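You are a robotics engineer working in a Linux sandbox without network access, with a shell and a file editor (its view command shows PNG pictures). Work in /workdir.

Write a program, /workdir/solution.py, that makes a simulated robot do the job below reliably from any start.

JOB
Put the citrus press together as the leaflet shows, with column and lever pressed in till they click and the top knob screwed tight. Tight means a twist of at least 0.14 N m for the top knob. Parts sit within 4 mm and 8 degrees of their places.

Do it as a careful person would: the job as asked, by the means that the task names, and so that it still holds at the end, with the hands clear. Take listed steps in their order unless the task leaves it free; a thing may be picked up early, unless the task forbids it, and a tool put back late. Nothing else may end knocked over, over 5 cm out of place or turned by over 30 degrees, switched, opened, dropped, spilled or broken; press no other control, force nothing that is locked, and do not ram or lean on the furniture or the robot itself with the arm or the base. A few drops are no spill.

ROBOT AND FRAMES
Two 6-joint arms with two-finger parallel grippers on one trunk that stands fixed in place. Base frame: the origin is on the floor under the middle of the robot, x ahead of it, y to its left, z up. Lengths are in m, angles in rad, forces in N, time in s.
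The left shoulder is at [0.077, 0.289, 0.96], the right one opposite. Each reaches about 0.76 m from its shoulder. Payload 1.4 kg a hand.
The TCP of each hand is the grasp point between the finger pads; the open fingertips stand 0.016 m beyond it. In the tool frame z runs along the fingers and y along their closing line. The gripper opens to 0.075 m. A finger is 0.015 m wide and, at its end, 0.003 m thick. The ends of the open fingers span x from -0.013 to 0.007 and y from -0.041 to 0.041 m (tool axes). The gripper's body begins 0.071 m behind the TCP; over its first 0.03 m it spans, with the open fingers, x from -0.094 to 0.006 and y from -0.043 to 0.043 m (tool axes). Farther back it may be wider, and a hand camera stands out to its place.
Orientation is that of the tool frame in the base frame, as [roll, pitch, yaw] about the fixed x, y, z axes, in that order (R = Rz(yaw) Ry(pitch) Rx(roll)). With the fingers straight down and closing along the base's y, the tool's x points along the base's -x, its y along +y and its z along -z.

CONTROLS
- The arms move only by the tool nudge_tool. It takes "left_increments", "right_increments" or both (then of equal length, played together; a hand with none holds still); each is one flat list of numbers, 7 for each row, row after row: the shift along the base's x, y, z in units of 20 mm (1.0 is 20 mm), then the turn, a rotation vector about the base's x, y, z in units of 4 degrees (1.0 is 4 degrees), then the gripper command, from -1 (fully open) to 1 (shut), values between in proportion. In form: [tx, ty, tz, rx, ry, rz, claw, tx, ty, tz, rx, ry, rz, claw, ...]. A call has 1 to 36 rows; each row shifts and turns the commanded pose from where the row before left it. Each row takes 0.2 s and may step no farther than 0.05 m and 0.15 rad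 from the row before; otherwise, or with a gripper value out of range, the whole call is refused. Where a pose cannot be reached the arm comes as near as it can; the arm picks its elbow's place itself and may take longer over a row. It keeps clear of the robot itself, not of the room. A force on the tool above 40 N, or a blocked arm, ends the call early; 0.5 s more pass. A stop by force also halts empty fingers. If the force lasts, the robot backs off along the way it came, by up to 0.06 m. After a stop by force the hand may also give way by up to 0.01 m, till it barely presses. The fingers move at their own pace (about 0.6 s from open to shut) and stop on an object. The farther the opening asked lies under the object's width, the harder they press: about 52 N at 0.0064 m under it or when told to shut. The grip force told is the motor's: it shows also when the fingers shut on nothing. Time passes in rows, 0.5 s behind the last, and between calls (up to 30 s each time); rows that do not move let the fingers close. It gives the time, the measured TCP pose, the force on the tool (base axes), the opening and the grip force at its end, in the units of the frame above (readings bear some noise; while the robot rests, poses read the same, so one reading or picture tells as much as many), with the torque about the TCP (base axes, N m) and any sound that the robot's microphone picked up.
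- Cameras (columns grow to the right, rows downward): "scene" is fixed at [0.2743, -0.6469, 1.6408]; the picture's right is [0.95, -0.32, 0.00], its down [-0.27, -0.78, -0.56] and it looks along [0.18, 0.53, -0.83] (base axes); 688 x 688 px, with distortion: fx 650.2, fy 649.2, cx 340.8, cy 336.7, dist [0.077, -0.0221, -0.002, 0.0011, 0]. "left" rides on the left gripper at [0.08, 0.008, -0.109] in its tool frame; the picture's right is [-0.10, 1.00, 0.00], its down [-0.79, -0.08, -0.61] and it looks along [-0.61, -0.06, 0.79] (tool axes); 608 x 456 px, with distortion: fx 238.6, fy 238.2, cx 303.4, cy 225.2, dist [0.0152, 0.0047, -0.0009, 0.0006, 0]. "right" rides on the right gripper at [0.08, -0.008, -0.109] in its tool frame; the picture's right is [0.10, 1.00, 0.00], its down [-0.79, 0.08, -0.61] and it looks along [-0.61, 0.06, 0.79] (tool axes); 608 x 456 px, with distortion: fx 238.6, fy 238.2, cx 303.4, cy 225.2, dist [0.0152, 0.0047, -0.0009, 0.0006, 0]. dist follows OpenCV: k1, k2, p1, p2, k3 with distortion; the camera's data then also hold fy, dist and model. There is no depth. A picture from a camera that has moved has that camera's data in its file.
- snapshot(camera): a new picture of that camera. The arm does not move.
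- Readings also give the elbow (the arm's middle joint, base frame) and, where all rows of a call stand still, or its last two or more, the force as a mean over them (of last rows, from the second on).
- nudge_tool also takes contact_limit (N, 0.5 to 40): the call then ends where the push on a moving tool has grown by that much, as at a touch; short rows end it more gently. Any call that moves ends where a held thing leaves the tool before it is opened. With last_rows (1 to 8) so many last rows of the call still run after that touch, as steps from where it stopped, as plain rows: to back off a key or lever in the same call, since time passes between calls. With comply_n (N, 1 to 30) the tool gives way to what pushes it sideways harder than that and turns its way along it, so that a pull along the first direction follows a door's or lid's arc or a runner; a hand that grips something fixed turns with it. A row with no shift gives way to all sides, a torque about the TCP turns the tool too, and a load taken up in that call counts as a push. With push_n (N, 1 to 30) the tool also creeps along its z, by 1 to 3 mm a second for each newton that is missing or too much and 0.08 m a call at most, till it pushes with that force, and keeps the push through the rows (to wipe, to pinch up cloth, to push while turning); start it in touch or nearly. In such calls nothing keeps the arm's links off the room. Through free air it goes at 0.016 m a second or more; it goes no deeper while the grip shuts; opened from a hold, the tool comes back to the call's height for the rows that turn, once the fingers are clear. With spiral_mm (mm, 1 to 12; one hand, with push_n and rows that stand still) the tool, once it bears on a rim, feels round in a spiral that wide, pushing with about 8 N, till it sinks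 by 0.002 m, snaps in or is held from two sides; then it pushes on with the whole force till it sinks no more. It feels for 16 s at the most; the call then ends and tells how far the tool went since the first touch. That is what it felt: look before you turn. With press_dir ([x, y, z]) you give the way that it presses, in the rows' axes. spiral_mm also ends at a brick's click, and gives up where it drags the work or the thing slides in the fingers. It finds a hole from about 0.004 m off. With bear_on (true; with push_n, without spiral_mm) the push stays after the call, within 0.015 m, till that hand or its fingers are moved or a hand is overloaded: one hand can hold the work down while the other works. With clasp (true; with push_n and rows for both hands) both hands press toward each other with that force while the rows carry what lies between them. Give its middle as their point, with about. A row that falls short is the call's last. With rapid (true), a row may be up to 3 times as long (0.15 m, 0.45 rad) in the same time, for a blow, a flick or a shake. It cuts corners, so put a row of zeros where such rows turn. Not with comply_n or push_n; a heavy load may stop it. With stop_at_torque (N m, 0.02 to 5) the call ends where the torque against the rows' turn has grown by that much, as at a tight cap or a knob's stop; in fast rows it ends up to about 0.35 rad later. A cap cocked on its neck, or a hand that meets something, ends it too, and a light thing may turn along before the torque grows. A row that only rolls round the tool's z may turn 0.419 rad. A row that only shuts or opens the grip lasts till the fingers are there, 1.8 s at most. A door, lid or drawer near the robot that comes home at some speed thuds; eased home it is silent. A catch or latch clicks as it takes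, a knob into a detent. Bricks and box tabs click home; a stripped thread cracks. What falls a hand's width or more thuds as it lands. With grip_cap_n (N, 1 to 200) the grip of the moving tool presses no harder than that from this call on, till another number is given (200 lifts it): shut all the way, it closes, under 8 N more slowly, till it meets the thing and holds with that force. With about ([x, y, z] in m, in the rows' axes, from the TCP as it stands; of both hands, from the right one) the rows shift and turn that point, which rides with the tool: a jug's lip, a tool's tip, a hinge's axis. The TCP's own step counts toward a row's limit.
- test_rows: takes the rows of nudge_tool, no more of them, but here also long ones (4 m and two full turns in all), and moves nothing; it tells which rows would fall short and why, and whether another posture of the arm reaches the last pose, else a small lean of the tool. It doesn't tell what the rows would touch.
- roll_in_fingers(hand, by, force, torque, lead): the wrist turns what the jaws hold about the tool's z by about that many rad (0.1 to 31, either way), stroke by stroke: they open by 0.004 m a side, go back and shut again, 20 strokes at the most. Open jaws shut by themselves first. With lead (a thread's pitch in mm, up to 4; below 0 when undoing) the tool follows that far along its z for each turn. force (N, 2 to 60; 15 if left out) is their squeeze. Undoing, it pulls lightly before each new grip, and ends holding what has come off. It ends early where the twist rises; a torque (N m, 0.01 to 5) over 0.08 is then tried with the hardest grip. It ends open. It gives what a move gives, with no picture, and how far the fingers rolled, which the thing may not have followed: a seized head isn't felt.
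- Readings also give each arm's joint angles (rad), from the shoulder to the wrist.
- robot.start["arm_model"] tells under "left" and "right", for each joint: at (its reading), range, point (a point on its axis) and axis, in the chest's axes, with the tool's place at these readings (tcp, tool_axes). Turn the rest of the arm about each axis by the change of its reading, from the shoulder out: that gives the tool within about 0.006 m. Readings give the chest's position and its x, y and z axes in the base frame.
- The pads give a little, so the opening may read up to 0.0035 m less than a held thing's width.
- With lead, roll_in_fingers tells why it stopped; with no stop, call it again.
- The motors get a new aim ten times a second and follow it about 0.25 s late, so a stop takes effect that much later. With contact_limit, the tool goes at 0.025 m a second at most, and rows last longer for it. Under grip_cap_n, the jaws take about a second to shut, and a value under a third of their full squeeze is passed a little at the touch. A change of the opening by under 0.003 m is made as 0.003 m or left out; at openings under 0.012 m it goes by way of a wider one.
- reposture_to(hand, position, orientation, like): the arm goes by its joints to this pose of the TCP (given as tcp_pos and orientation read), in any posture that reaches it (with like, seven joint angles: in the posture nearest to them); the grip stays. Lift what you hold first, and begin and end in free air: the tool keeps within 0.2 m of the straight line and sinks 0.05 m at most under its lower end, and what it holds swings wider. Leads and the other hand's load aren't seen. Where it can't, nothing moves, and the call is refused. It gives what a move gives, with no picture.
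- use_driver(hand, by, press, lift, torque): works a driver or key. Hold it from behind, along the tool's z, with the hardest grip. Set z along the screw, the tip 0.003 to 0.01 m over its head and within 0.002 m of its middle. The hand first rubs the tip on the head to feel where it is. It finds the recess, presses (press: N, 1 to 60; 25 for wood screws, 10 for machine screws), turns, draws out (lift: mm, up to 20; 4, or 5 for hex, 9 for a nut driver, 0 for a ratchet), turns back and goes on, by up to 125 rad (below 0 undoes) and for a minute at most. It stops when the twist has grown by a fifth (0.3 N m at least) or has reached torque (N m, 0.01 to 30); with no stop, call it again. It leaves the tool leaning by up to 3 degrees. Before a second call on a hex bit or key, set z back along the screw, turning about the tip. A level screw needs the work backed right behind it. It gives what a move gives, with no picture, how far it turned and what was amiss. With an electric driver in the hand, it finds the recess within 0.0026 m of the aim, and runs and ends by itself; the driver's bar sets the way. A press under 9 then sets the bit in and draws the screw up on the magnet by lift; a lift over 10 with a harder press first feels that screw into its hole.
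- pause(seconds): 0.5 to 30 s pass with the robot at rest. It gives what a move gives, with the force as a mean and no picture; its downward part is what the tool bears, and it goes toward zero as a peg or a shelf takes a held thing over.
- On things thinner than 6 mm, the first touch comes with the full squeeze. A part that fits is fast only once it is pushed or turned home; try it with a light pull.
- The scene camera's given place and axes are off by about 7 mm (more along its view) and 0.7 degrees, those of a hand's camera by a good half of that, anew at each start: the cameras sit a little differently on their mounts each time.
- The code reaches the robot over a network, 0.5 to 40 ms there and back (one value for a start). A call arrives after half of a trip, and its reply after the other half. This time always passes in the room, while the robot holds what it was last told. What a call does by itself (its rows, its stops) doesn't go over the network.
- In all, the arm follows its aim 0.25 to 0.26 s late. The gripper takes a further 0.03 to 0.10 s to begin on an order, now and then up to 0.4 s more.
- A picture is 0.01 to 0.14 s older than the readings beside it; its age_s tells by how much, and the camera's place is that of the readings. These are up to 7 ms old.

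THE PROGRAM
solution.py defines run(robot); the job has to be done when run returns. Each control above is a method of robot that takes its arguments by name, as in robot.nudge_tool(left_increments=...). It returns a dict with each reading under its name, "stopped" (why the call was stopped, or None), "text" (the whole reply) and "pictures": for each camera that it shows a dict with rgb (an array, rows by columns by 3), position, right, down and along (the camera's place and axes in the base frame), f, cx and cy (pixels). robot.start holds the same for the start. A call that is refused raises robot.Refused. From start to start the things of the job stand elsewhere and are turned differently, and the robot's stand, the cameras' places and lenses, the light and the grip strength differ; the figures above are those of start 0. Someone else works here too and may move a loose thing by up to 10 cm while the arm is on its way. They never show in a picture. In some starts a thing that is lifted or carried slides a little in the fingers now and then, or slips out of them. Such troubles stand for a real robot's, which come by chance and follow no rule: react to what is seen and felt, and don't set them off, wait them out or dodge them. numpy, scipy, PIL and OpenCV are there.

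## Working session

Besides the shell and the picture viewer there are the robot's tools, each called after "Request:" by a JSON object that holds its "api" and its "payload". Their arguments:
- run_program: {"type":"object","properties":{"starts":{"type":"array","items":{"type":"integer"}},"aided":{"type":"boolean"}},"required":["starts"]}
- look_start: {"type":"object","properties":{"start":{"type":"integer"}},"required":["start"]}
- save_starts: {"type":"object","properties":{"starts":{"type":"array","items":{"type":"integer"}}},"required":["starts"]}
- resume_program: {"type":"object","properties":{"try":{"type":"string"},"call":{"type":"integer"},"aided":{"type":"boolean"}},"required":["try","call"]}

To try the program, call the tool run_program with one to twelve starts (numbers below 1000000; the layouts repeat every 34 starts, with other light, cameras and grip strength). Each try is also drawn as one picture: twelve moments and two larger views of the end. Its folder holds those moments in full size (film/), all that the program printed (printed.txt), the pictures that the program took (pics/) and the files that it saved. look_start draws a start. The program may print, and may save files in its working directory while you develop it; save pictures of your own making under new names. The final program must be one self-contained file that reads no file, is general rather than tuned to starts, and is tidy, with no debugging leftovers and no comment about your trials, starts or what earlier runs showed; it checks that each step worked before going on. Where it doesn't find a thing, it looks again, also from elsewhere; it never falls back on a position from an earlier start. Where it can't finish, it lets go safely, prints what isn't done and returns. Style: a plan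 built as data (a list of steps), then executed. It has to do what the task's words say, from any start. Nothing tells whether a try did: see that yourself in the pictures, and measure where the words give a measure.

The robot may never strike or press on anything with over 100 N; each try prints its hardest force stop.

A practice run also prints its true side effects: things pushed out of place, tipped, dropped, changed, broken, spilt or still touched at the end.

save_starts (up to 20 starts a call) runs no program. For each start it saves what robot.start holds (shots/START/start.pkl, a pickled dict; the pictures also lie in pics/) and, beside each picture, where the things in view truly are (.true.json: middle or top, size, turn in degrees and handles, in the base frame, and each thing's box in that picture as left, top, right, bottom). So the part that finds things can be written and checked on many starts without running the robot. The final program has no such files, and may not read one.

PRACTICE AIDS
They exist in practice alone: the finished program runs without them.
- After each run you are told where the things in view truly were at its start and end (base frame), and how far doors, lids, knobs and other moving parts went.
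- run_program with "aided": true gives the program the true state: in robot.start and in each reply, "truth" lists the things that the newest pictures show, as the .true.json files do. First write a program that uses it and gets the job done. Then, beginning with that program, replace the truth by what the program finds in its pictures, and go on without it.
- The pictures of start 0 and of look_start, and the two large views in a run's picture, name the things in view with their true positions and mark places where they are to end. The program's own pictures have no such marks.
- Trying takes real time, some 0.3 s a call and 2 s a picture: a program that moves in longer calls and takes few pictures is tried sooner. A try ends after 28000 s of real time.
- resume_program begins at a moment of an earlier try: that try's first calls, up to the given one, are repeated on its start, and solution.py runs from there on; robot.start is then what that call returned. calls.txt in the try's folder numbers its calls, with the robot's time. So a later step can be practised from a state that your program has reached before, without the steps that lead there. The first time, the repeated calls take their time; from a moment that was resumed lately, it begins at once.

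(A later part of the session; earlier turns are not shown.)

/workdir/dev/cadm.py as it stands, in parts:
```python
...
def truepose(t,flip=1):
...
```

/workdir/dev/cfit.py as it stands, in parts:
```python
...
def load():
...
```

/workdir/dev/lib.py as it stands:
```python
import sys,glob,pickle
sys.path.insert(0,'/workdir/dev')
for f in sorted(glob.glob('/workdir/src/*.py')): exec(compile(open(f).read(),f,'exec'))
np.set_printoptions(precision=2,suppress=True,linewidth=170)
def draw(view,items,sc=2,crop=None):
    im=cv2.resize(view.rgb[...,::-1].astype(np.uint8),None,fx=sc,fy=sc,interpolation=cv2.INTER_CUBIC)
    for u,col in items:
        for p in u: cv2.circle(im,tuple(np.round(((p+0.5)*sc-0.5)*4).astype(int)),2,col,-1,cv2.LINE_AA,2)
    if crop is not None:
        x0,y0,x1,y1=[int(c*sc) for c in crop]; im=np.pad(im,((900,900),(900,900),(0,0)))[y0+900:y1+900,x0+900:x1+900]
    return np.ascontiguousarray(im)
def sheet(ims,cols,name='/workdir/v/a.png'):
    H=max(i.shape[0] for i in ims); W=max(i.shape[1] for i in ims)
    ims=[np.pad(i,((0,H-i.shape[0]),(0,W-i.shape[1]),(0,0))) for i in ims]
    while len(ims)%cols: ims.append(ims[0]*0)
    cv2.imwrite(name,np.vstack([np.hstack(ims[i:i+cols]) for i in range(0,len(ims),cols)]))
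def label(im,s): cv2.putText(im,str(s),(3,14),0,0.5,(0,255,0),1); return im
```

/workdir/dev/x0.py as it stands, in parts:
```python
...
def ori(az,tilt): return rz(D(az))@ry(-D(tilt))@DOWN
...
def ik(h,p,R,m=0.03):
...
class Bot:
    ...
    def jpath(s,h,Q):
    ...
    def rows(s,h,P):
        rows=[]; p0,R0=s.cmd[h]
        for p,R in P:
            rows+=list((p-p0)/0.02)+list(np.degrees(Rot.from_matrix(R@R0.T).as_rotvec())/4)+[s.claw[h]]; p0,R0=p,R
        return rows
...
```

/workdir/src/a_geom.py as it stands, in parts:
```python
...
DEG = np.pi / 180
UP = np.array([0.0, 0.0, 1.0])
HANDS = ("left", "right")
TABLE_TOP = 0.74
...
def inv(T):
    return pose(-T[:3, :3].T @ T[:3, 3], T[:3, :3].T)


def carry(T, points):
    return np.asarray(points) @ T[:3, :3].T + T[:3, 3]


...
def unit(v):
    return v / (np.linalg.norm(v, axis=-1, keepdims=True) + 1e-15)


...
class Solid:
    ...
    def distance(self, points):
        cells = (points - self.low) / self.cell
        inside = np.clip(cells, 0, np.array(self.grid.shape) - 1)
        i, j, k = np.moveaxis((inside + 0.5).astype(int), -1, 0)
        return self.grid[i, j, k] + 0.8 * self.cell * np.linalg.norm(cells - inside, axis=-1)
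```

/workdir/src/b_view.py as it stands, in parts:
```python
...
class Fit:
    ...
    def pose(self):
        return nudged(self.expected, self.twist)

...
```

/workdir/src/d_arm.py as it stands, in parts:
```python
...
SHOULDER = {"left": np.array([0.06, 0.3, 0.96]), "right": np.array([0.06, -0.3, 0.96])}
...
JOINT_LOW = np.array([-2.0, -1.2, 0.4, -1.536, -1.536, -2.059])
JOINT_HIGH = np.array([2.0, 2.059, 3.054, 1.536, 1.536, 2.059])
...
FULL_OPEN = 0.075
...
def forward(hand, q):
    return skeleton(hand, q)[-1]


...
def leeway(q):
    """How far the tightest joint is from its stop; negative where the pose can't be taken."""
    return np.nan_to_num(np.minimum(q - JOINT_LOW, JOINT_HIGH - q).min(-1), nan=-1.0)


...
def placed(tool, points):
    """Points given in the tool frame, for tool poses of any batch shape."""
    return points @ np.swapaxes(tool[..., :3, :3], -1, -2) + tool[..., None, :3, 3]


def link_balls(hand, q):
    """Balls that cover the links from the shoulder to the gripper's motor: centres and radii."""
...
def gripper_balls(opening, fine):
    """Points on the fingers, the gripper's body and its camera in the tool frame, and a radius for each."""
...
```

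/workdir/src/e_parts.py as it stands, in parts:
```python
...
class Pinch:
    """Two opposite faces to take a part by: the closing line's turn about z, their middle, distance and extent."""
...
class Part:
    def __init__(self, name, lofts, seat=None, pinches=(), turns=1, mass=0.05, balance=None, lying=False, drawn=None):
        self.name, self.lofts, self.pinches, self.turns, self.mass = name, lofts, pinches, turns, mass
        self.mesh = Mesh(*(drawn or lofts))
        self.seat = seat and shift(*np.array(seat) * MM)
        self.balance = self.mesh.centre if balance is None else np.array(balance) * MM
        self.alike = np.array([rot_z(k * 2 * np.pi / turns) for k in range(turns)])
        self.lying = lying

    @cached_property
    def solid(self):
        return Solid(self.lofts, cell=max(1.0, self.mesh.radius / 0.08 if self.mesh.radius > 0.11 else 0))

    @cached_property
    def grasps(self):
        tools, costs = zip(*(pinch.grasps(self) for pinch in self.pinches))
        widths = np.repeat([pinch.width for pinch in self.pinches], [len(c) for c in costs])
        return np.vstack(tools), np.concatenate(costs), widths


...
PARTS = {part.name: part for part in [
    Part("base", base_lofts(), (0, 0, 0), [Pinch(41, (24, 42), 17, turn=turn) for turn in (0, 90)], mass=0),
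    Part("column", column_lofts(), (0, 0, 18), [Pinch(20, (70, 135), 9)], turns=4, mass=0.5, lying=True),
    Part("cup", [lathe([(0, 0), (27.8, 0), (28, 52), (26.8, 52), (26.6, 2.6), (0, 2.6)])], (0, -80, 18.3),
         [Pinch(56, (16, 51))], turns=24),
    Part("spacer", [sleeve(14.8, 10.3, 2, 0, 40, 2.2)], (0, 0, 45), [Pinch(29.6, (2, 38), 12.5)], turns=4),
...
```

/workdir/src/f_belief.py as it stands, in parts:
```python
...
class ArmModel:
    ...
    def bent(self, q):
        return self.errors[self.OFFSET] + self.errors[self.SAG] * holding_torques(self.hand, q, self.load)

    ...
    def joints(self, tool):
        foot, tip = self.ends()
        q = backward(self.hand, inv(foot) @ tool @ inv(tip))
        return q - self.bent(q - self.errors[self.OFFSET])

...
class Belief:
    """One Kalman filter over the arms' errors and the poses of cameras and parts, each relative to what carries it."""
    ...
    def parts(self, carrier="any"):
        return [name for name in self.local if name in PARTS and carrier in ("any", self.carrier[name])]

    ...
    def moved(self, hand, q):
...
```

```bash
cd /workdir; cat > dev/e4.py <<'E'
def run(robot):
    b=Bot(robot); h='left'
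    for name,az,z,y in (('side',-90,0.80,0.1),('side',-90,0.765,0.1),('cam',0,0.76,0.15),('tip',-90,0.875,0.1)):
        R=ori(az,0); P=b.jpath(h,[ik(h,np.array([0.33,y,z]),R)]); k=len(P)
        P+=[(np.array([x,y,z]),R) for x in np.r_[0.29,np.arange(0.275,0.17,-0.005)]]
        r=robot.test_rows(left_increments=b.rows(h,P)); print(name,z,k,r['text'][:420])
E
cat dev/x0.py dev/e4.py > solution.py
```

```text
(no output)
```

Request:
{"api": "run_program", "payload": {"starts": [17,3]}}

```text
start 17: the program ran to its end; ended at 0 s after 4 calls; force stops 0; side effects: none; picture: runs/009_start17/film.png
truly, at the start (base frame, m): press base middle [0.367, -0.203, 0.762], turned 27.0 degrees; juice cup middle [0.449, -0.372, 0.766], turned -67.0 degrees; square spacer middle [0.204, -0.215, 0.76], turned -161.0 degrees; ring arm middle [0.337, 0.127, 0.753], turned -167.0 degrees; juice funnel middle [0.333, -0.408, 0.761], turned -159.0 degrees; strainer cone middle [0.215, -0.45, 0.76], turned 13.0 degrees; return spring middle [0.457, 0.01, 0.764], turned -97.0 degrees; press head middle [0.359, -0.58, 0.762], turned 90.0 degrees; rubber buffer middle [0.34, -0.011, 0.748], turned -96.0 degrees; square column middle [0.213, 0.068, 0.75], turned 77.0 degrees; top knob middle [0.528, -0.196, 0.752], turned 104.0 degrees; press lever middle [0.471, -0.496, 0.751], turned 169.0 degrees; press leaflet middle [0.675, -0.23, 0.873], turned -88.0 degrees
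truly, at the end (base frame, m): press base middle [0.367, -0.203, 0.762], turned 27.0 degrees; juice cup middle [0.449, -0.372, 0.766], turned -67.0 degrees; square spacer middle [0.204, -0.215, 0.76], turned -161.0 degrees; ring arm middle [0.337, 0.127, 0.753], turned -167.0 degrees; juice funnel middle [0.333, -0.408, 0.761], turned -159.0 degrees; strainer cone middle [0.215, -0.45, 0.76], turned 13.0 degrees; return spring middle [0.457, 0.01, 0.764], turned -97.0 degrees; press head middle [0.359, -0.58, 0.762], turned 90.0 degrees; rubber buffer middle [0.34, -0.011, 0.748], turned -96.0 degrees; square column middle [0.213, 0.068, 0.75], turned 77.0 degrees; top knob middle [0.528, -0.196, 0.752], turned 104.0 degrees; press lever middle [0.471, -0.496, 0.751], turned 169.0 degrees; press leaflet middle [0.675, -0.23, 0.873], turned -88.0 degrees
side 0.8 12 left hand would fall short: row 25, 26, 27, 28, 29, 30, 31, 32, 33, 34 (row 25: the arm would meet the robot's body; short by 0.005 m and 0.0 rad; no clear posture reaches the last pose from here)
side 0.765 12 left hand would fall short: row 25, 26, 27, 28, 29, 30, 31, 32, 33, 34 (row 25: the arm would meet the robot's body; short by 0.005 m and 0.0 rad; no clear posture reaches the last pose from here)
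cam 0.76 8 every row is in reach
tip 0.875 12 left hand would fall short: row 29, 30, 31, 32, 33, 34 (row 29: the arm would meet the robot's body; short by 0.003 m and 0.0 rad; no clear posture reaches the last pose from here; it does with the tool turned by [0.0, 0.262, 0.0] rad about the base axes)

start 3: the program ran to its end; ended at 0 s after 4 calls; force stops 0; side effects: none; picture: runs/009_start3/film.png
truly, at the start (base frame, m): press base middle [0.432, -0.039, 0.762], turned -79.0 degrees; juice cup middle [0.432, -0.217, 0.766], turned 128.0 degrees; square spacer middle [0.46, 0.1, 0.76], turned -71.0 degrees; ring arm middle [0.384, 0.249, 0.753], turned 176.0 degrees; juice funnel middle [0.257, -0.044, 0.761], turned 10.0 degrees; strainer cone middle [0.542, -0.185, 0.76], turned 159.0 degrees; return spring middle [0.619, 0.085, 0.764], turned 47.0 degrees; press head middle [0.413, -0.349, 0.762], turned 12.0 degrees; rubber buffer middle [0.537, 0.166, 0.748], turned -112.0 degrees; square column middle [0.272, 0.222, 0.75], turned 104.0 degrees; top knob middle [0.249, -0.24, 0.752], turned 52.0 degrees; press lever middle [0.539, -0.325, 0.751], turned -166.0 degrees
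truly, at the end (base frame, m): press base middle [0.432, -0.039, 0.762], turned -79.0 degrees; juice cup middle [0.432, -0.217, 0.766], turned 128.0 degrees; square spacer middle [0.46, 0.1, 0.76], turned -71.0 degrees; ring arm middle [0.384, 0.249, 0.753], turned 176.0 degrees; juice funnel middle [0.257, -0.044, 0.761], turned 10.0 degrees; strainer cone middle [0.542, -0.185, 0.76], turned 159.0 degrees; return spring middle [0.619, 0.085, 0.764], turned 47.0 degrees; press head middle [0.413, -0.349, 0.762], turned 12.0 degrees; rubber buffer middle [0.537, 0.166, 0.748], turned -112.0 degrees; square column middle [0.272, 0.222, 0.75], turned 104.0 degrees; top knob middle [0.249, -0.24, 0.752], turned 52.0 degrees; press lever middle [0.539, -0.325, 0.751], turned -166.0 degrees
side 0.8 12 left hand would fall short: row 25, 26, 27, 28, 29, 30, 31, 32, 33, 34 (row 25: the arm would meet the robot's body; short by 0.005 m and 0.0 rad; no clear posture reaches the last pose from here)
side 0.765 12 left hand would fall short: row 25, 26, 27, 28, 29, 30, 31, 32, 33, 34 (row 25: the arm would meet the robot's body; short by 0.005 m and 0.0 rad; no clear posture reaches the last pose from here)
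cam 0.76 6 every row is in reach
tip 0.875 12 left hand would fall short: row 29, 30, 31, 32, 33, 34 (row 29: the arm would meet the robot's body; short by 0.003 m and 0.0 rad; no clear posture reaches the last pose from here; it does with the tool turned by [0.0, 0.262, 0.0] rad about the base axes)
```

```bash
cd /workdir
cat > src/g_room.py <<'E'


# ---------------------------------------------------------------- free space

SLAB = np.array([(-0.13, -0.45, 0.838), (0.154, 0.45, 0.896)])
MAST = np.array([(-0.09, -0.04, 0.89), (0.0, 0.04, 1.9)])
WORK_SPACE = np.array([(-0.4, -0.9, TABLE_TOP), (0.95, 0.9, 2.0)])
NEXT_TABLE = np.array([(0.1, 0.58, 0.0), (1.5, 1.5, 1.02)])


def box_distance(box, points):
    return np.linalg.norm(np.maximum(np.maximum(box[0] - points, points - box[1]), 0), axis=-1)


def arm_balls(belief, hand, opening):
    """Coarse balls over a whole arm, with what it holds."""
    arm = belief.arms[hand]
    centres, radii = link_balls(hand, arm.q + arm.bent(arm.q))
    wide = opening / 2
    own = [(-0.003, s * wide, 0.002, 0.017) for s in (-1, 1)] + [(-0.018, s * (wide + 0.004), -0.028, 0.028) for s in (-1, 1)]
    own += [(x, y, -0.072, 0.037) for x in (-0.02, -0.068) for y in (-0.028, 0.028)]
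    own += [(0.089, 0, -0.121, 0.022), (0.055, 0, -0.124, 0.014), (0.025, 0, -0.124, 0.014)]
    centres, radii = [centres, carry(belief.pose(hand), np.array(own)[:, :3])], [radii, np.array(own)[:, 3]]
    for name in belief.parts(hand):
        points = PARTS[name].hull[::6]
        centres.append(carry(belief.pose(name), points))
        radii.append(np.full(len(points), 0.012))
    return np.vstack(centres), np.concatenate(radii)


class Room:
    """Everything that one arm has to keep clear of."""

    def __init__(self, belief, hand, ignore=(), other_arm=None):
        self.arm, self.other_arm = belief.arms[hand], other_arm
        self.things = [(PARTS[name], belief.pose(name)) for name in belief.parts()
                       if name not in ignore and belief.carrier[name] not in HANDS]
        self.load = [carry(belief.local[name], PARTS[name].hull) for name in belief.parts(hand) if name not in ignore]

    def to_things(self, points, radii=0.0, horizon=0.05):
        radii = np.broadcast_to(radii, points.shape[:-1])
        out = np.full(radii.shape, horizon)
        for part, T in self.things:
            centre = carry(T, part.mesh.centre)
            near = abs(points[..., 1] - centre[1]) < part.mesh.radius + horizon + radii
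            near[near] = abs(points[near] - centre).max(-1) < part.mesh.radius + horizon + radii[near]
            out[near] = np.minimum(out[near], part.solid.distance(carry(inv(T), points[near])) - radii[near])
        return out.min(-1)

    def to_walls(self, points, radii):
        inside = np.minimum(points - WORK_SPACE[0], WORK_SPACE[1] - points).min(-1)
        return (np.minimum(inside, box_distance(NEXT_TABLE, points)) - radii).min(-1)

    def to_robot(self, points, radii):
        out = (np.minimum(box_distance(SLAB, points), box_distance(MAST, points)) - radii).min(-1)
        return out if self.other_arm is None else np.minimum(out, self.to_balls(points, radii, *self.other_arm) - 0.02)

    @staticmethod
    def to_balls(points, radii, centres, sizes):
        squares = ((points ** 2).sum(-1)[..., None] + (centres ** 2).sum(-1)[..., None, :]
                   - 2 * points @ np.swapaxes(centres, -1, -2))
        return ((np.sqrt(np.maximum(squares, 0)) - sizes).min(-1) - radii).min(-1)

    def clearance(self, q, opening, fine=False):
        """The least distance of the arm, and its load, from anything, for joint angles of any batch shape."""
        hand, tool = self.arm.hand, self.arm.tool(q)
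        links, sizes = link_balls(hand, q + self.arm.bent(q))
        rough, slack = gripper_balls(round(opening, 3), False)
        points, radii = gripper_balls(round(opening, 3), fine)
        points = np.vstack([points, *self.load])
        radii = np.r_[radii, np.zeros(len(points) - len(radii)), sizes[3:] + 0.006]
        points = np.concatenate([placed(tool, points), links[..., 3:, :]], -2)
        outline = np.concatenate([placed(tool, np.vstack([rough, *(load[::3] for load in self.load)])), links[..., 3:, :]], -2)
        widths = np.r_[slack, np.zeros(outline.shape[-2] - len(slack) - len(sizes[3:])), sizes[3:]]
        as_read = placed(forward(hand, q), rough[:-23])
        foot = np.broadcast_to(SHOULDER[hand] - 0.035 * UP, links[..., :1, :].shape)
        return np.min([self.to_things(points, radii), self.to_walls(points, radii), self.to_robot(outline, widths),
                       box_distance(SLAB, as_read).min(-1) - 0.004,
                       self.to_balls(placed(tool, rough), slack, np.concatenate([foot, links[..., :6, :]], -2), 0.047)], 0)

    def route(self, start, goal, opening, margin=0.022):
        """Joint postures from start to goal whose straight joins are free; None if there is no way."""
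        ends = np.array([start, goal])
        at_ends = np.minimum(self.clearance(ends, opening), margin) - 0.004
        tips = self.arm.tool(ends)[:, :3, 3]
        weights = np.array([0.5, 0.5, 0.35, 0.25, 0.22, 0.12])

        def free(a, b):
            q = np.linspace(a, b, 2 + int(abs(b - a) @ weights / 0.015))
            tip = self.arm.tool(q)[:, :3, 3]
            wanted = np.minimum(margin, (at_ends + 0.25 * np.linalg.norm(tip[:, None] - tips, axis=2)).min(1))
            return bool((self.clearance(q, opening) > wanted).all())

        def shortened(path):
            short = [0]
            while short[-1] < len(path) - 1:
                short.append(next(k for k in range(len(path) - 1, short[-1], -1)
                                  if k == short[-1] + 1 or free(path[short[-1]], path[k])))
            return [path[k] for k in short]

        if free(start, goal):
            return [start, goal]
        chance = np.random.default_rng(1)
        trees = [[[start]], [[goal]]]
        for attempt in range(700):
            grown, other = trees[attempt % 2], trees[1 - attempt % 2]
            width = min(0.15 + attempt / 250, 1.0)
            lifted = start + chance.uniform() * (goal - start) - np.array([0, 0.8, 0.3, 0, 0, 0]) * width * chance.uniform()
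            aim = np.clip(lifted + width * chance.normal(size=6), JOINT_LOW + 0.06, JOINT_HIGH - 0.06)
            stem = min(grown, key=lambda path: abs(aim - path[-1]) @ weights)
            aim = stem[-1] + (aim - stem[-1]) * min(1, chance.choice((0.06, 0.15, 0.4)) / (abs(aim - stem[-1]) @ weights))
            if free(stem[-1], aim):
                grown.append(stem + [aim])
                for twig in sorted(other, key=lambda path: abs(aim - path[-1]) @ weights + 0.03 * len(path))[:2]:
                    if free(aim, twig[-1]):
                        path = grown[-1] + twig[::-1]
                        return shortened(path[::-1] if attempt % 2 else path)
        return None


# ---------------------------------------------------------------- choosing grasps

def jaw_gap(width, extra):
    return min(FULL_OPEN, width + extra)


class Access:
    """What it costs one hand to go straight down to a part with each of its grasps, for each of some poses of the part."""

    def __init__(self, room, part, poses, rise, extra, grasps=None, spare=0.06):
        self.room, self.part, self.extra = room, part, extra
        self.grasps = np.arange(len(part.grasps[0])) if grasps is None else grasps
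        self.widths = part.grasps[2][self.grasps]
        self.heights = np.linspace(0, rise, 3 + int(rise / 0.04))
        self.tools = poses[None] @ part.grasps[0][self.grasps][:, None]
        self.cost = np.full(self.tools.shape[:2], np.inf)
        self.stage = np.zeros(self.cost.shape, int)
        points, radii = gripper_balls(0.03, False)
        able = self.tools[..., 2, 2] < 0.1
        able[able] = (self.tools[able][:, 2, :3] @ points.T + self.tools[able][:, 2, 3:] - radii).min(1) > TABLE_TOP
        q = self.postures(self.tools[able], self.heights[[0, len(self.heights) // 2, -1]])
        room_left = leeway(q).min(1)
        awkward = 3 * np.maximum(0.35 - room_left, 0) + 0.1 * np.nan_to_num(q[:, 0, 4:] ** 2).sum(1)
        self.cost[able] = np.where(room_left > spare, awkward, np.inf)

    def postures(self, tools, heights):
        return self.room.arm.joints(tools[:, None] + heights[:, None, None] * np.outer(np.eye(4)[2], np.eye(4)[3]))

    def check(self, rows, columns):
        """Take these entries one stage further: a rough look at the lowest pose first, then a close one along the way."""
        stages = self.stage[rows, columns]
        for width, fine in itertools.product(np.unique(self.widths[rows]), (0, 1)):
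            chosen = (self.widths[rows] == width) & (stages == fine)
            at = rows[chosen], columns[chosen]
            if chosen.any():
                q = self.postures(self.tools[at], self.heights if fine else self.heights[:1])
                clear = self.room.clearance(q, jaw_gap(width, self.extra), bool(fine)).min(1)
                price = 2 * np.maximum(1 - clear / 0.014, 0) ** 2 if fine else 0
                self.cost[at] += np.where(clear > 0.002, price, np.inf)
                self.stage[at] += 1

    def firm_up(self, rows, columns=None):
        """Check the best entries of these rows; tells whether any were still unchecked."""
        columns = self.cost[rows].argmin(1) if columns is None else columns
        stages, open_to_us = self.stage[rows, columns], np.isfinite(self.cost[rows, columns])
        due = open_to_us & ((stages == 0) | ((stages == 1) & (np.cumsum(stages == 1) <= 40)))
        self.check(rows[due], columns[due])
        return bool(due.any())


def cheapest_grasps(price, accesses, count=1):
    """The grasps with the least total cost over the accesses, fully checked, as rows and their totals."""
    for _ in range(80):
        total = price + sum(access.cost.min(1) for access in accesses)
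        rows = np.argsort(total)[:400]
        rows = rows[np.isfinite(total[rows])]
        checked = np.all([access.stage[rows, access.cost[rows].argmin(1)] == 2 for access in accesses], 0)
        if checked[:count].all():
            break
        for access in accesses:
            access.firm_up(rows)
    return rows[checked][:count], total[rows[checked][:count]]
E
python - <<'E'
s=open('/workdir/src/e_parts.py').read()
s=s.replace('''    @cached_property
    def grasps''','''    @cached_property
    def hull(self):
        """Points about 8 mm apart over the part's surface."""
        shell = np.argwhere(abs(self.solid.grid) < 0.7 * self.solid.cell) * self.solid.cell + self.solid.low
        return shell[np.unique(np.round(shell / 0.008), axis=0, return_index=True)[1]]

    @cached_property
    def grasps''').replace("Pinch(20, (70, 135), 9)]","Pinch(20, (70, 135), 9), Pinch(20, (20, 190), 9, cost=0.5)]")
open('/workdir/src/e_parts.py','w').write(s)
E
cat >> dev/lib.py <<'E'
import json,time,hashlib,os
import cadm
NAME={k:(v if v!='ring' else 'ring arm') for k,v in cadm.NAME.items()}
def layout(s):
    T={}
    for f in glob.glob(f'/workdir/shots/{s}/pics/*.true.json'):
        for t in json.load(open(f))['things']:
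            if t['name'] in NAME: T[NAME[t['name']]]=cadm.truepose(t)
    return T
def cached():
    key=hashlib.md5((open('/workdir/src/e_parts.py').read()+open('/workdir/src/d_arm.py').read()).encode()).hexdigest()[:8]; f=f'/tmp/gr_{key}.pkl'
    if not os.path.exists(f): pickle.dump({n:p.grasps for n,p in PARTS.items() if p.pinches},open(f,'wb'))
    for n,g in pickle.load(open(f,'rb')).items(): PARTS[n].__dict__['grasps']=g
def azt(T): 
    z=T[:3,2]; x=-T[:3,0]; y=T[:3,1]; out=np.cross(y,UP); return round(np.arctan2(out[1],out[0])/DEG),round(np.arctan2(z@unit(out),-z[2])/DEG)
E
cat > dev/t9.py <<'E'
from lib import *
cached()
ORDER=['column','cup','spacer','ring arm','funnel','strainer','spring','head','buffer','knob','lever']
RISE={'column':0.045,'cup':0.03,'spacer':0.2,'ring arm':0.16,'funnel':0.04,'strainer':0.04,'spring':0.133,'head':0.085,'buffer':0.04,'knob':0.025,'lever':0.035}
for s in map(int,sys.argv[1:]):
    B=Belief(); L=layout(s); out=[]; t=time.time()
    for h in HANDS: B.moved(h,np.array([0,.3,1.5,1.2,0,0]))
    for n,T in L.items(): B.put(n,T,np.eye(6))
    for n in ORDER:
        p=PARTS[n]; goal=B.pose('base')@p.seat; txt=''
        for h in HANDS:
            R=Room(B,h,[n]); a=Access(R,p,B.pose(n)@p.alike,0.06,0.014); b=Access(R,p,goal@p.alike,RISE[n],0.01)
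            r,c=cheapest_grasps(p.grasps[1],[a,b])
            if len(r): txt+=f'{h[0].upper()}{c[0]:.1f}/{azt(b.tools[r[0],b.cost[r[0]].argmin()])[1]}'
            else: txt+=h[0]+('p' if len(cheapest_grasps(p.grasps[1],[a])[0]) else '-')+('g' if len(cheapest_grasps(p.grasps[1],[b])[0]) else '-')
        out.append(f'{n[:3]} {txt}'); B.put(n,goal,np.eye(6))
    print(s,' '.join(out),round(time.time()-t),flush=True)
E
python dev/t9.py 0; (python dev/t9.py $(seq 1 17) > /tmp/o1 & python dev/t9.py $(seq 18 33) > /tmp/o2; wait); cat /tmp/o1 /tmp/o2
```

```text
0 col L0.9/80R1.6/-45 cup l-gR0.9/55 spa L1.4/55r-g rin L2.7/55R1.4/50 fun L1.0/55R1.0/45 str l-gR2.3/35 spr L0.5/55R0.3/50 hea l-gR0.9/40 buf L2.4/55R1.6/30 kno l-gr-g lev l-grpg 14
1 col L0.9/75R2.5/-55 cup L0.5/50R0.3/50 spa L1.1/55R0.9/55 rin lpgrpg fun L1.5/50R0.8/20 str l-gR2.2/35 spr l-gR0.4/50 hea l-gR0.6/50 buf l-gR3.0/55 kno L1.0/45R1.2/45 lev l-gr-g 29
2 col L0.9/80R1.7/-60 cup L0.2/35R0.3/35 spa lpgR0.8/55 rin L2.0/45R2.0/45 fun l-gR0.8/20 str L2.4/50R2.2/35 spr L1.0/60R0.3/50 hea l-gR0.9/30 buf lpgR1.6/35 kno l-gR1.0/45 lev l-gR2.6/90 21
3 col L0.5/50R1.3/-60 cup L0.3/45R0.3/35 spa L0.9/55R0.7/55 rin L1.8/50rpg fun L0.8/20R0.8/20 str l-gR2.2/35 spr L0.4/50R0.8/60 hea lpgR2.1/25 buf L1.9/45r-g kno L1.0/45R1.3/30 lev l-gR1.5/90 26
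4 col L0.8/75R1.1/-65 cup l-gR1.1/55 spa L1.4/60R0.8/55 rin lpgrpg fun L1.0/55R0.8/20 str l-gR2.3/25 spr L0.5/55R0.3/50 hea l-gR0.8/20 buf lpgR1.5/20 kno l-gR1.0/45 lev l-gR1.7/90 20
5 col L0.4/50R1.6/-45 cup L0.2/35R0.3/5 spa L0.9/55R2.0/60 rin L4.4/25rpg fun L1.0/25R1.0/20 str L3.6/55R2.4/35 spr L0.3/50R0.5/50 hea l-gR0.5/40 buf L2.2/50R2.4/55 kno l-gR1.0/45 lev l-gR1.2/45 23
6 col L0.7/65rpg cup l-gR0.3/5 spa L1.0/55R0.9/55 rin L1.5/50R1.6/50 fun L1.0/45R0.8/20 str l-gR2.3/25 spr L0.4/50R0.4/50 hea l-gR0.6/30 buf L2.0/35R1.6/25 kno l-gR1.0/45 lev l-gR1.4/90 25
7 col L0.5/50R1.0/-65 cup L0.6/50R0.3/10 spa L0.8/55R1.8/55 rin L2.0/45rpg fun L1.0/55R0.8/20 str l-gR2.2/0 spr L0.3/50R0.6/45 hea l-gR0.6/20 buf L2.0/45R1.7/35 kno L1.0/45R1.0/35 lev l-gR4.0/90 27
8 col L0.8/65R1.4/-65 cup L0.2/35R0.2/35 spa L0.9/55R0.8/55 rin L1.5/55rpg fun L1.0/45R0.8/20 str l-gR2.2/35 spr L0.7/50R0.3/50 hea l-gR0.8/30 buf L2.5/55r-g kno l-gR1.0/45 lev l-gR2.7/90 26
9 col L0.5/45R1.3/-50 cup l-gR0.2/35 spa L1.2/60R1.0/60 rin L1.2/50r-g fun L1.0/30R0.8/20 str L2.4/50R2.2/35 spr L0.5/55R1.3/60 hea l-gR0.9/30 buf L2.2/50r-g kno L3.3/50R1.0/45 lev l-gR1.7/90 21
10 col L0.8/75rpg cup lp-R0.3/35 spa lpgR0.7/55 rin lpgR1.6/45 fun lp-R0.8/20 str lp-R2.2/35 spr lpgr-g hea l-gR0.7/50 buf lpgR1.7/35 kno lpgR0.9/45 lev l-gR3.2/75 21
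11 col L0.8/75R1.3/-45 cup l-gR0.2/35 spa L2.2/60R0.9/55 rin L1.8/45R1.2/50 fun L1.0/45R0.9/20 str l-gR2.3/35 spr L0.6/55R0.3/50 hea l-grpg buf lpgR1.6/25 kno l-gR1.0/45 lev l-gR2.0/90 25
12 col L0.7/75R1.1/-45 cup l-gR0.3/-5 spa L1.4/55R1.2/55 rin lpgrpg fun L1.0/55R0.9/20 str l-gR2.2/35 spr L0.3/50R0.4/50 hea l-gR0.5/20 buf l-gR1.7/20 kno l-gR1.0/45 lev l-gR1.9/90 24
13 col L0.8/75R1.2/-65 cup lpgR0.3/15 spa lpgR0.7/55 rin lpgR1.8/50 fun lpgR0.8/20 str l-gR2.3/25 spr L1.4/60R0.3/50 hea l-gR0.9/30 buf lpgR1.5/-45 kno lpgR1.0/45 lev l-gR1.5/50 20
14 col L0.5/45R2.0/-45 cup L0.3/35R0.3/35 spa L0.8/55R1.0/55 rin lpgrpg fun L0.8/20R0.8/20 str L2.4/50R2.2/35 spr L1.2/60R0.4/50 hea lpgrpg buf L2.1/45r-g kno l-gR1.0/45 lev l-grpg 24
15 col L0.6/50R1.4/-65 cup L0.2/35R0.2/35 spa L2.4/60R1.0/55 rin L2.0/45R1.2/50 fun L1.3/60R0.8/20 str L2.4/50R2.2/35 spr L0.8/55R0.3/50 hea l-grpg buf lpgr-g kno l-gR1.0/45 lev l-gr-g 21
16 col L0.4/45rpg cup L0.8/45R0.3/10 spa L1.6/55r-g rin L2.6/50R1.6/50 fun L1.0/45R0.8/20 str l-gR2.3/25 spr L0.3/50R0.4/50 hea l-gR1.2/35 buf L1.6/35r-g kno L1.0/45R1.0/35 lev l-gR2.2/90 18
17 col lpgR2.0/-40 cup l-gR0.3/-5 spa l-grpg rin lpgR3.1/20 fun l-gR0.8/20 str l-gR2.3/0 spr L0.3/50R0.3/50 hea l-gR1.5/5 buf L1.6/35R1.3/15 kno L1.1/50R1.0/20 lev l-gR1.5/90 15
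18 col L0.6/50R1.7/-60 cup L0.3/35R0.4/35 spa L2.1/50R1.6/55 rin L2.2/35R1.8/45 fun L1.2/55R0.8/20 str l-gR2.3/25 spr L0.3/50r-g hea l-gR0.7/25 buf L1.9/45R1.7/30 kno L1.0/45R1.1/35 lev l-gR1.7/50 33
19 col L0.6/60R1.2/-65 cup L1.1/60R0.2/35 spa L0.9/55R2.4/50 rin lpgrpg fun L1.0/45R1.0/20 str l-gR2.5/-30 spr L0.4/50R0.4/50 hea l-gR1.2/20 buf L2.0/45R1.6/-40 kno L1.0/45R1.0/45 lev l-gR1.4/80 23
20 col L0.9/90R1.4/-45 cup L1.5/60R0.2/35 spa lpgR0.8/55 rin lpgrpg fun L1.0/45R0.9/20 str l-gR2.2/35 spr L2.1/60R0.3/50 hea l-grpg buf l-gR1.6/20 kno lpgR1.0/45 lev l-gR1.8/90 25
21 col L1.2/90rpg cup l-gR1.4/60 spa l--r-g rin lp-R2.3/45 fun l-gR0.8/20 str l-gR2.2/35 spr lpgR0.3/50 hea l-grpg buf lpgr-g kno l-gR1.0/45 lev l--rpg 15
22 col L0.8/60R1.5/-60 cup L0.2/35R0.2/35 spa L1.7/55R1.5/-45 rin L1.7/45R2.3/45 fun L0.8/20R0.8/20 str L2.4/50R2.3/25 spr L2.7/60R0.3/50 hea l-gR1.3/55 buf L2.1/50R1.6/30 kno L1.3/50R1.0/45 lev l-gR1.4/80 25
23 col L0.8/75R1.2/-65 cup l-gR0.2/35 spa l-gR1.5/55 rin lpgR3.7/30 fun L2.0/60R0.8/20 str l-gR2.2/35 spr L1.0/60R0.3/50 hea lpgR0.7/25 buf lpgR1.9/45 kno l-gR1.0/45 lev l-gR2.0/90 25
24 col L0.6/65R2.7/-40 cup l-gR0.2/35 spa l-gR0.8/55 rin L2.5/50R2.5/50 fun L1.0/55R0.8/20 str l-gR2.2/35 spr L0.4/55R0.3/50 hea l-grpg buf L2.4/55R1.7/35 kno l-gR1.0/45 lev l-gR1.4/50 26
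25 col L0.5/50R1.3/-50 cup L0.3/35R0.3/35 spa L0.8/55R0.7/55 rin lpgr-g fun L1.0/35R0.9/20 str l-gR2.4/10 spr L0.4/50R0.3/50 hea lpgR1.1/25 buf L1.6/35r-g kno L1.0/45R1.0/45 lev l-gR1.8/90 28
26 col L0.8/75R1.2/-65 cup l-gR0.4/0 spa L1.2/60R0.8/55 rin L2.5/35R2.6/45 fun L1.0/50R0.8/20 str l-gR2.2/35 spr L0.6/55R0.4/50 hea l-gR1.7/-20 buf L2.9/55R1.9/45 kno L1.7/55R1.0/45 lev l-gR1.4/90 20
27 col L0.7/65R2.1/-45 cup L0.3/45R0.3/35 spa L0.8/55R0.8/55 rin L1.8/45r-g fun L1.0/25R0.8/20 str l-gR2.3/25 spr l-gR0.4/50 hea l-gR0.6/35 buf L2.1/50r-g kno l-gR1.0/45 lev l-gR2.0/90 25
28 col L0.9/80rpg cup l-gR0.2/35 spa lp-R0.7/55 rin lpgrpg fun L1.0/55R0.8/20 str l-gR2.2/35 spr lpgR0.7/60 hea l-grpg buf l-gr-g kno lpgR1.0/45 lev l-grpg 20
29 col L0.8/75rpg cup l-gR0.3/35 spa lpgrpg rin L2.9/50rpg fun L1.0/45R1.0/45 str l-gR2.4/50 spr lpgR1.4/60 hea l-grpg buf lpgr-g kno l-grpg lev l-gr-g 14
30 col L0.6/60R1.4/-40 cup l-gR0.3/-5 spa lpgR0.7/55 rin lpgR2.4/35 fun L1.0/45R1.0/20 str L2.8/50R2.3/10 spr lpgR0.3/50 hea l-grpg buf lpgR1.5/20 kno lpgR1.0/45 lev l-gR1.6/90 20
31 col L0.8/75R1.3/-65 cup l-gR0.2/35 spa lpgR0.7/55 rin lpgrpg fun L1.0/55R0.8/20 str L2.4/50R2.2/35 spr lpgR0.3/50 hea l-gR0.7/30 buf lpgR1.8/35 kno l-gR1.0/45 lev l-gR2.7/90 20
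32 col L0.6/60R1.2/-45 cup L0.3/35R0.3/35 spa L1.0/55rpg rin lpgrpg fun L1.0/30R0.8/20 str L2.9/55R2.3/-5 spr L0.3/50R0.4/55 hea l-gR2.4/35 buf L2.1/50R1.7/35 kno L1.0/45R1.0/45 lev l-gR2.1/90 21
33 col L0.6/60R1.8/-50 cup L0.3/45R0.3/10 spa lpgR0.8/55 rin L2.4/55R1.6/50 fun L1.0/50R0.8/20 str l-gR2.4/25 spr L2.2/60r-g hea l-gR1.7/40 buf lpgR2.1/50 kno lpgR1.0/45 lev l-gR2.0/90 20
```

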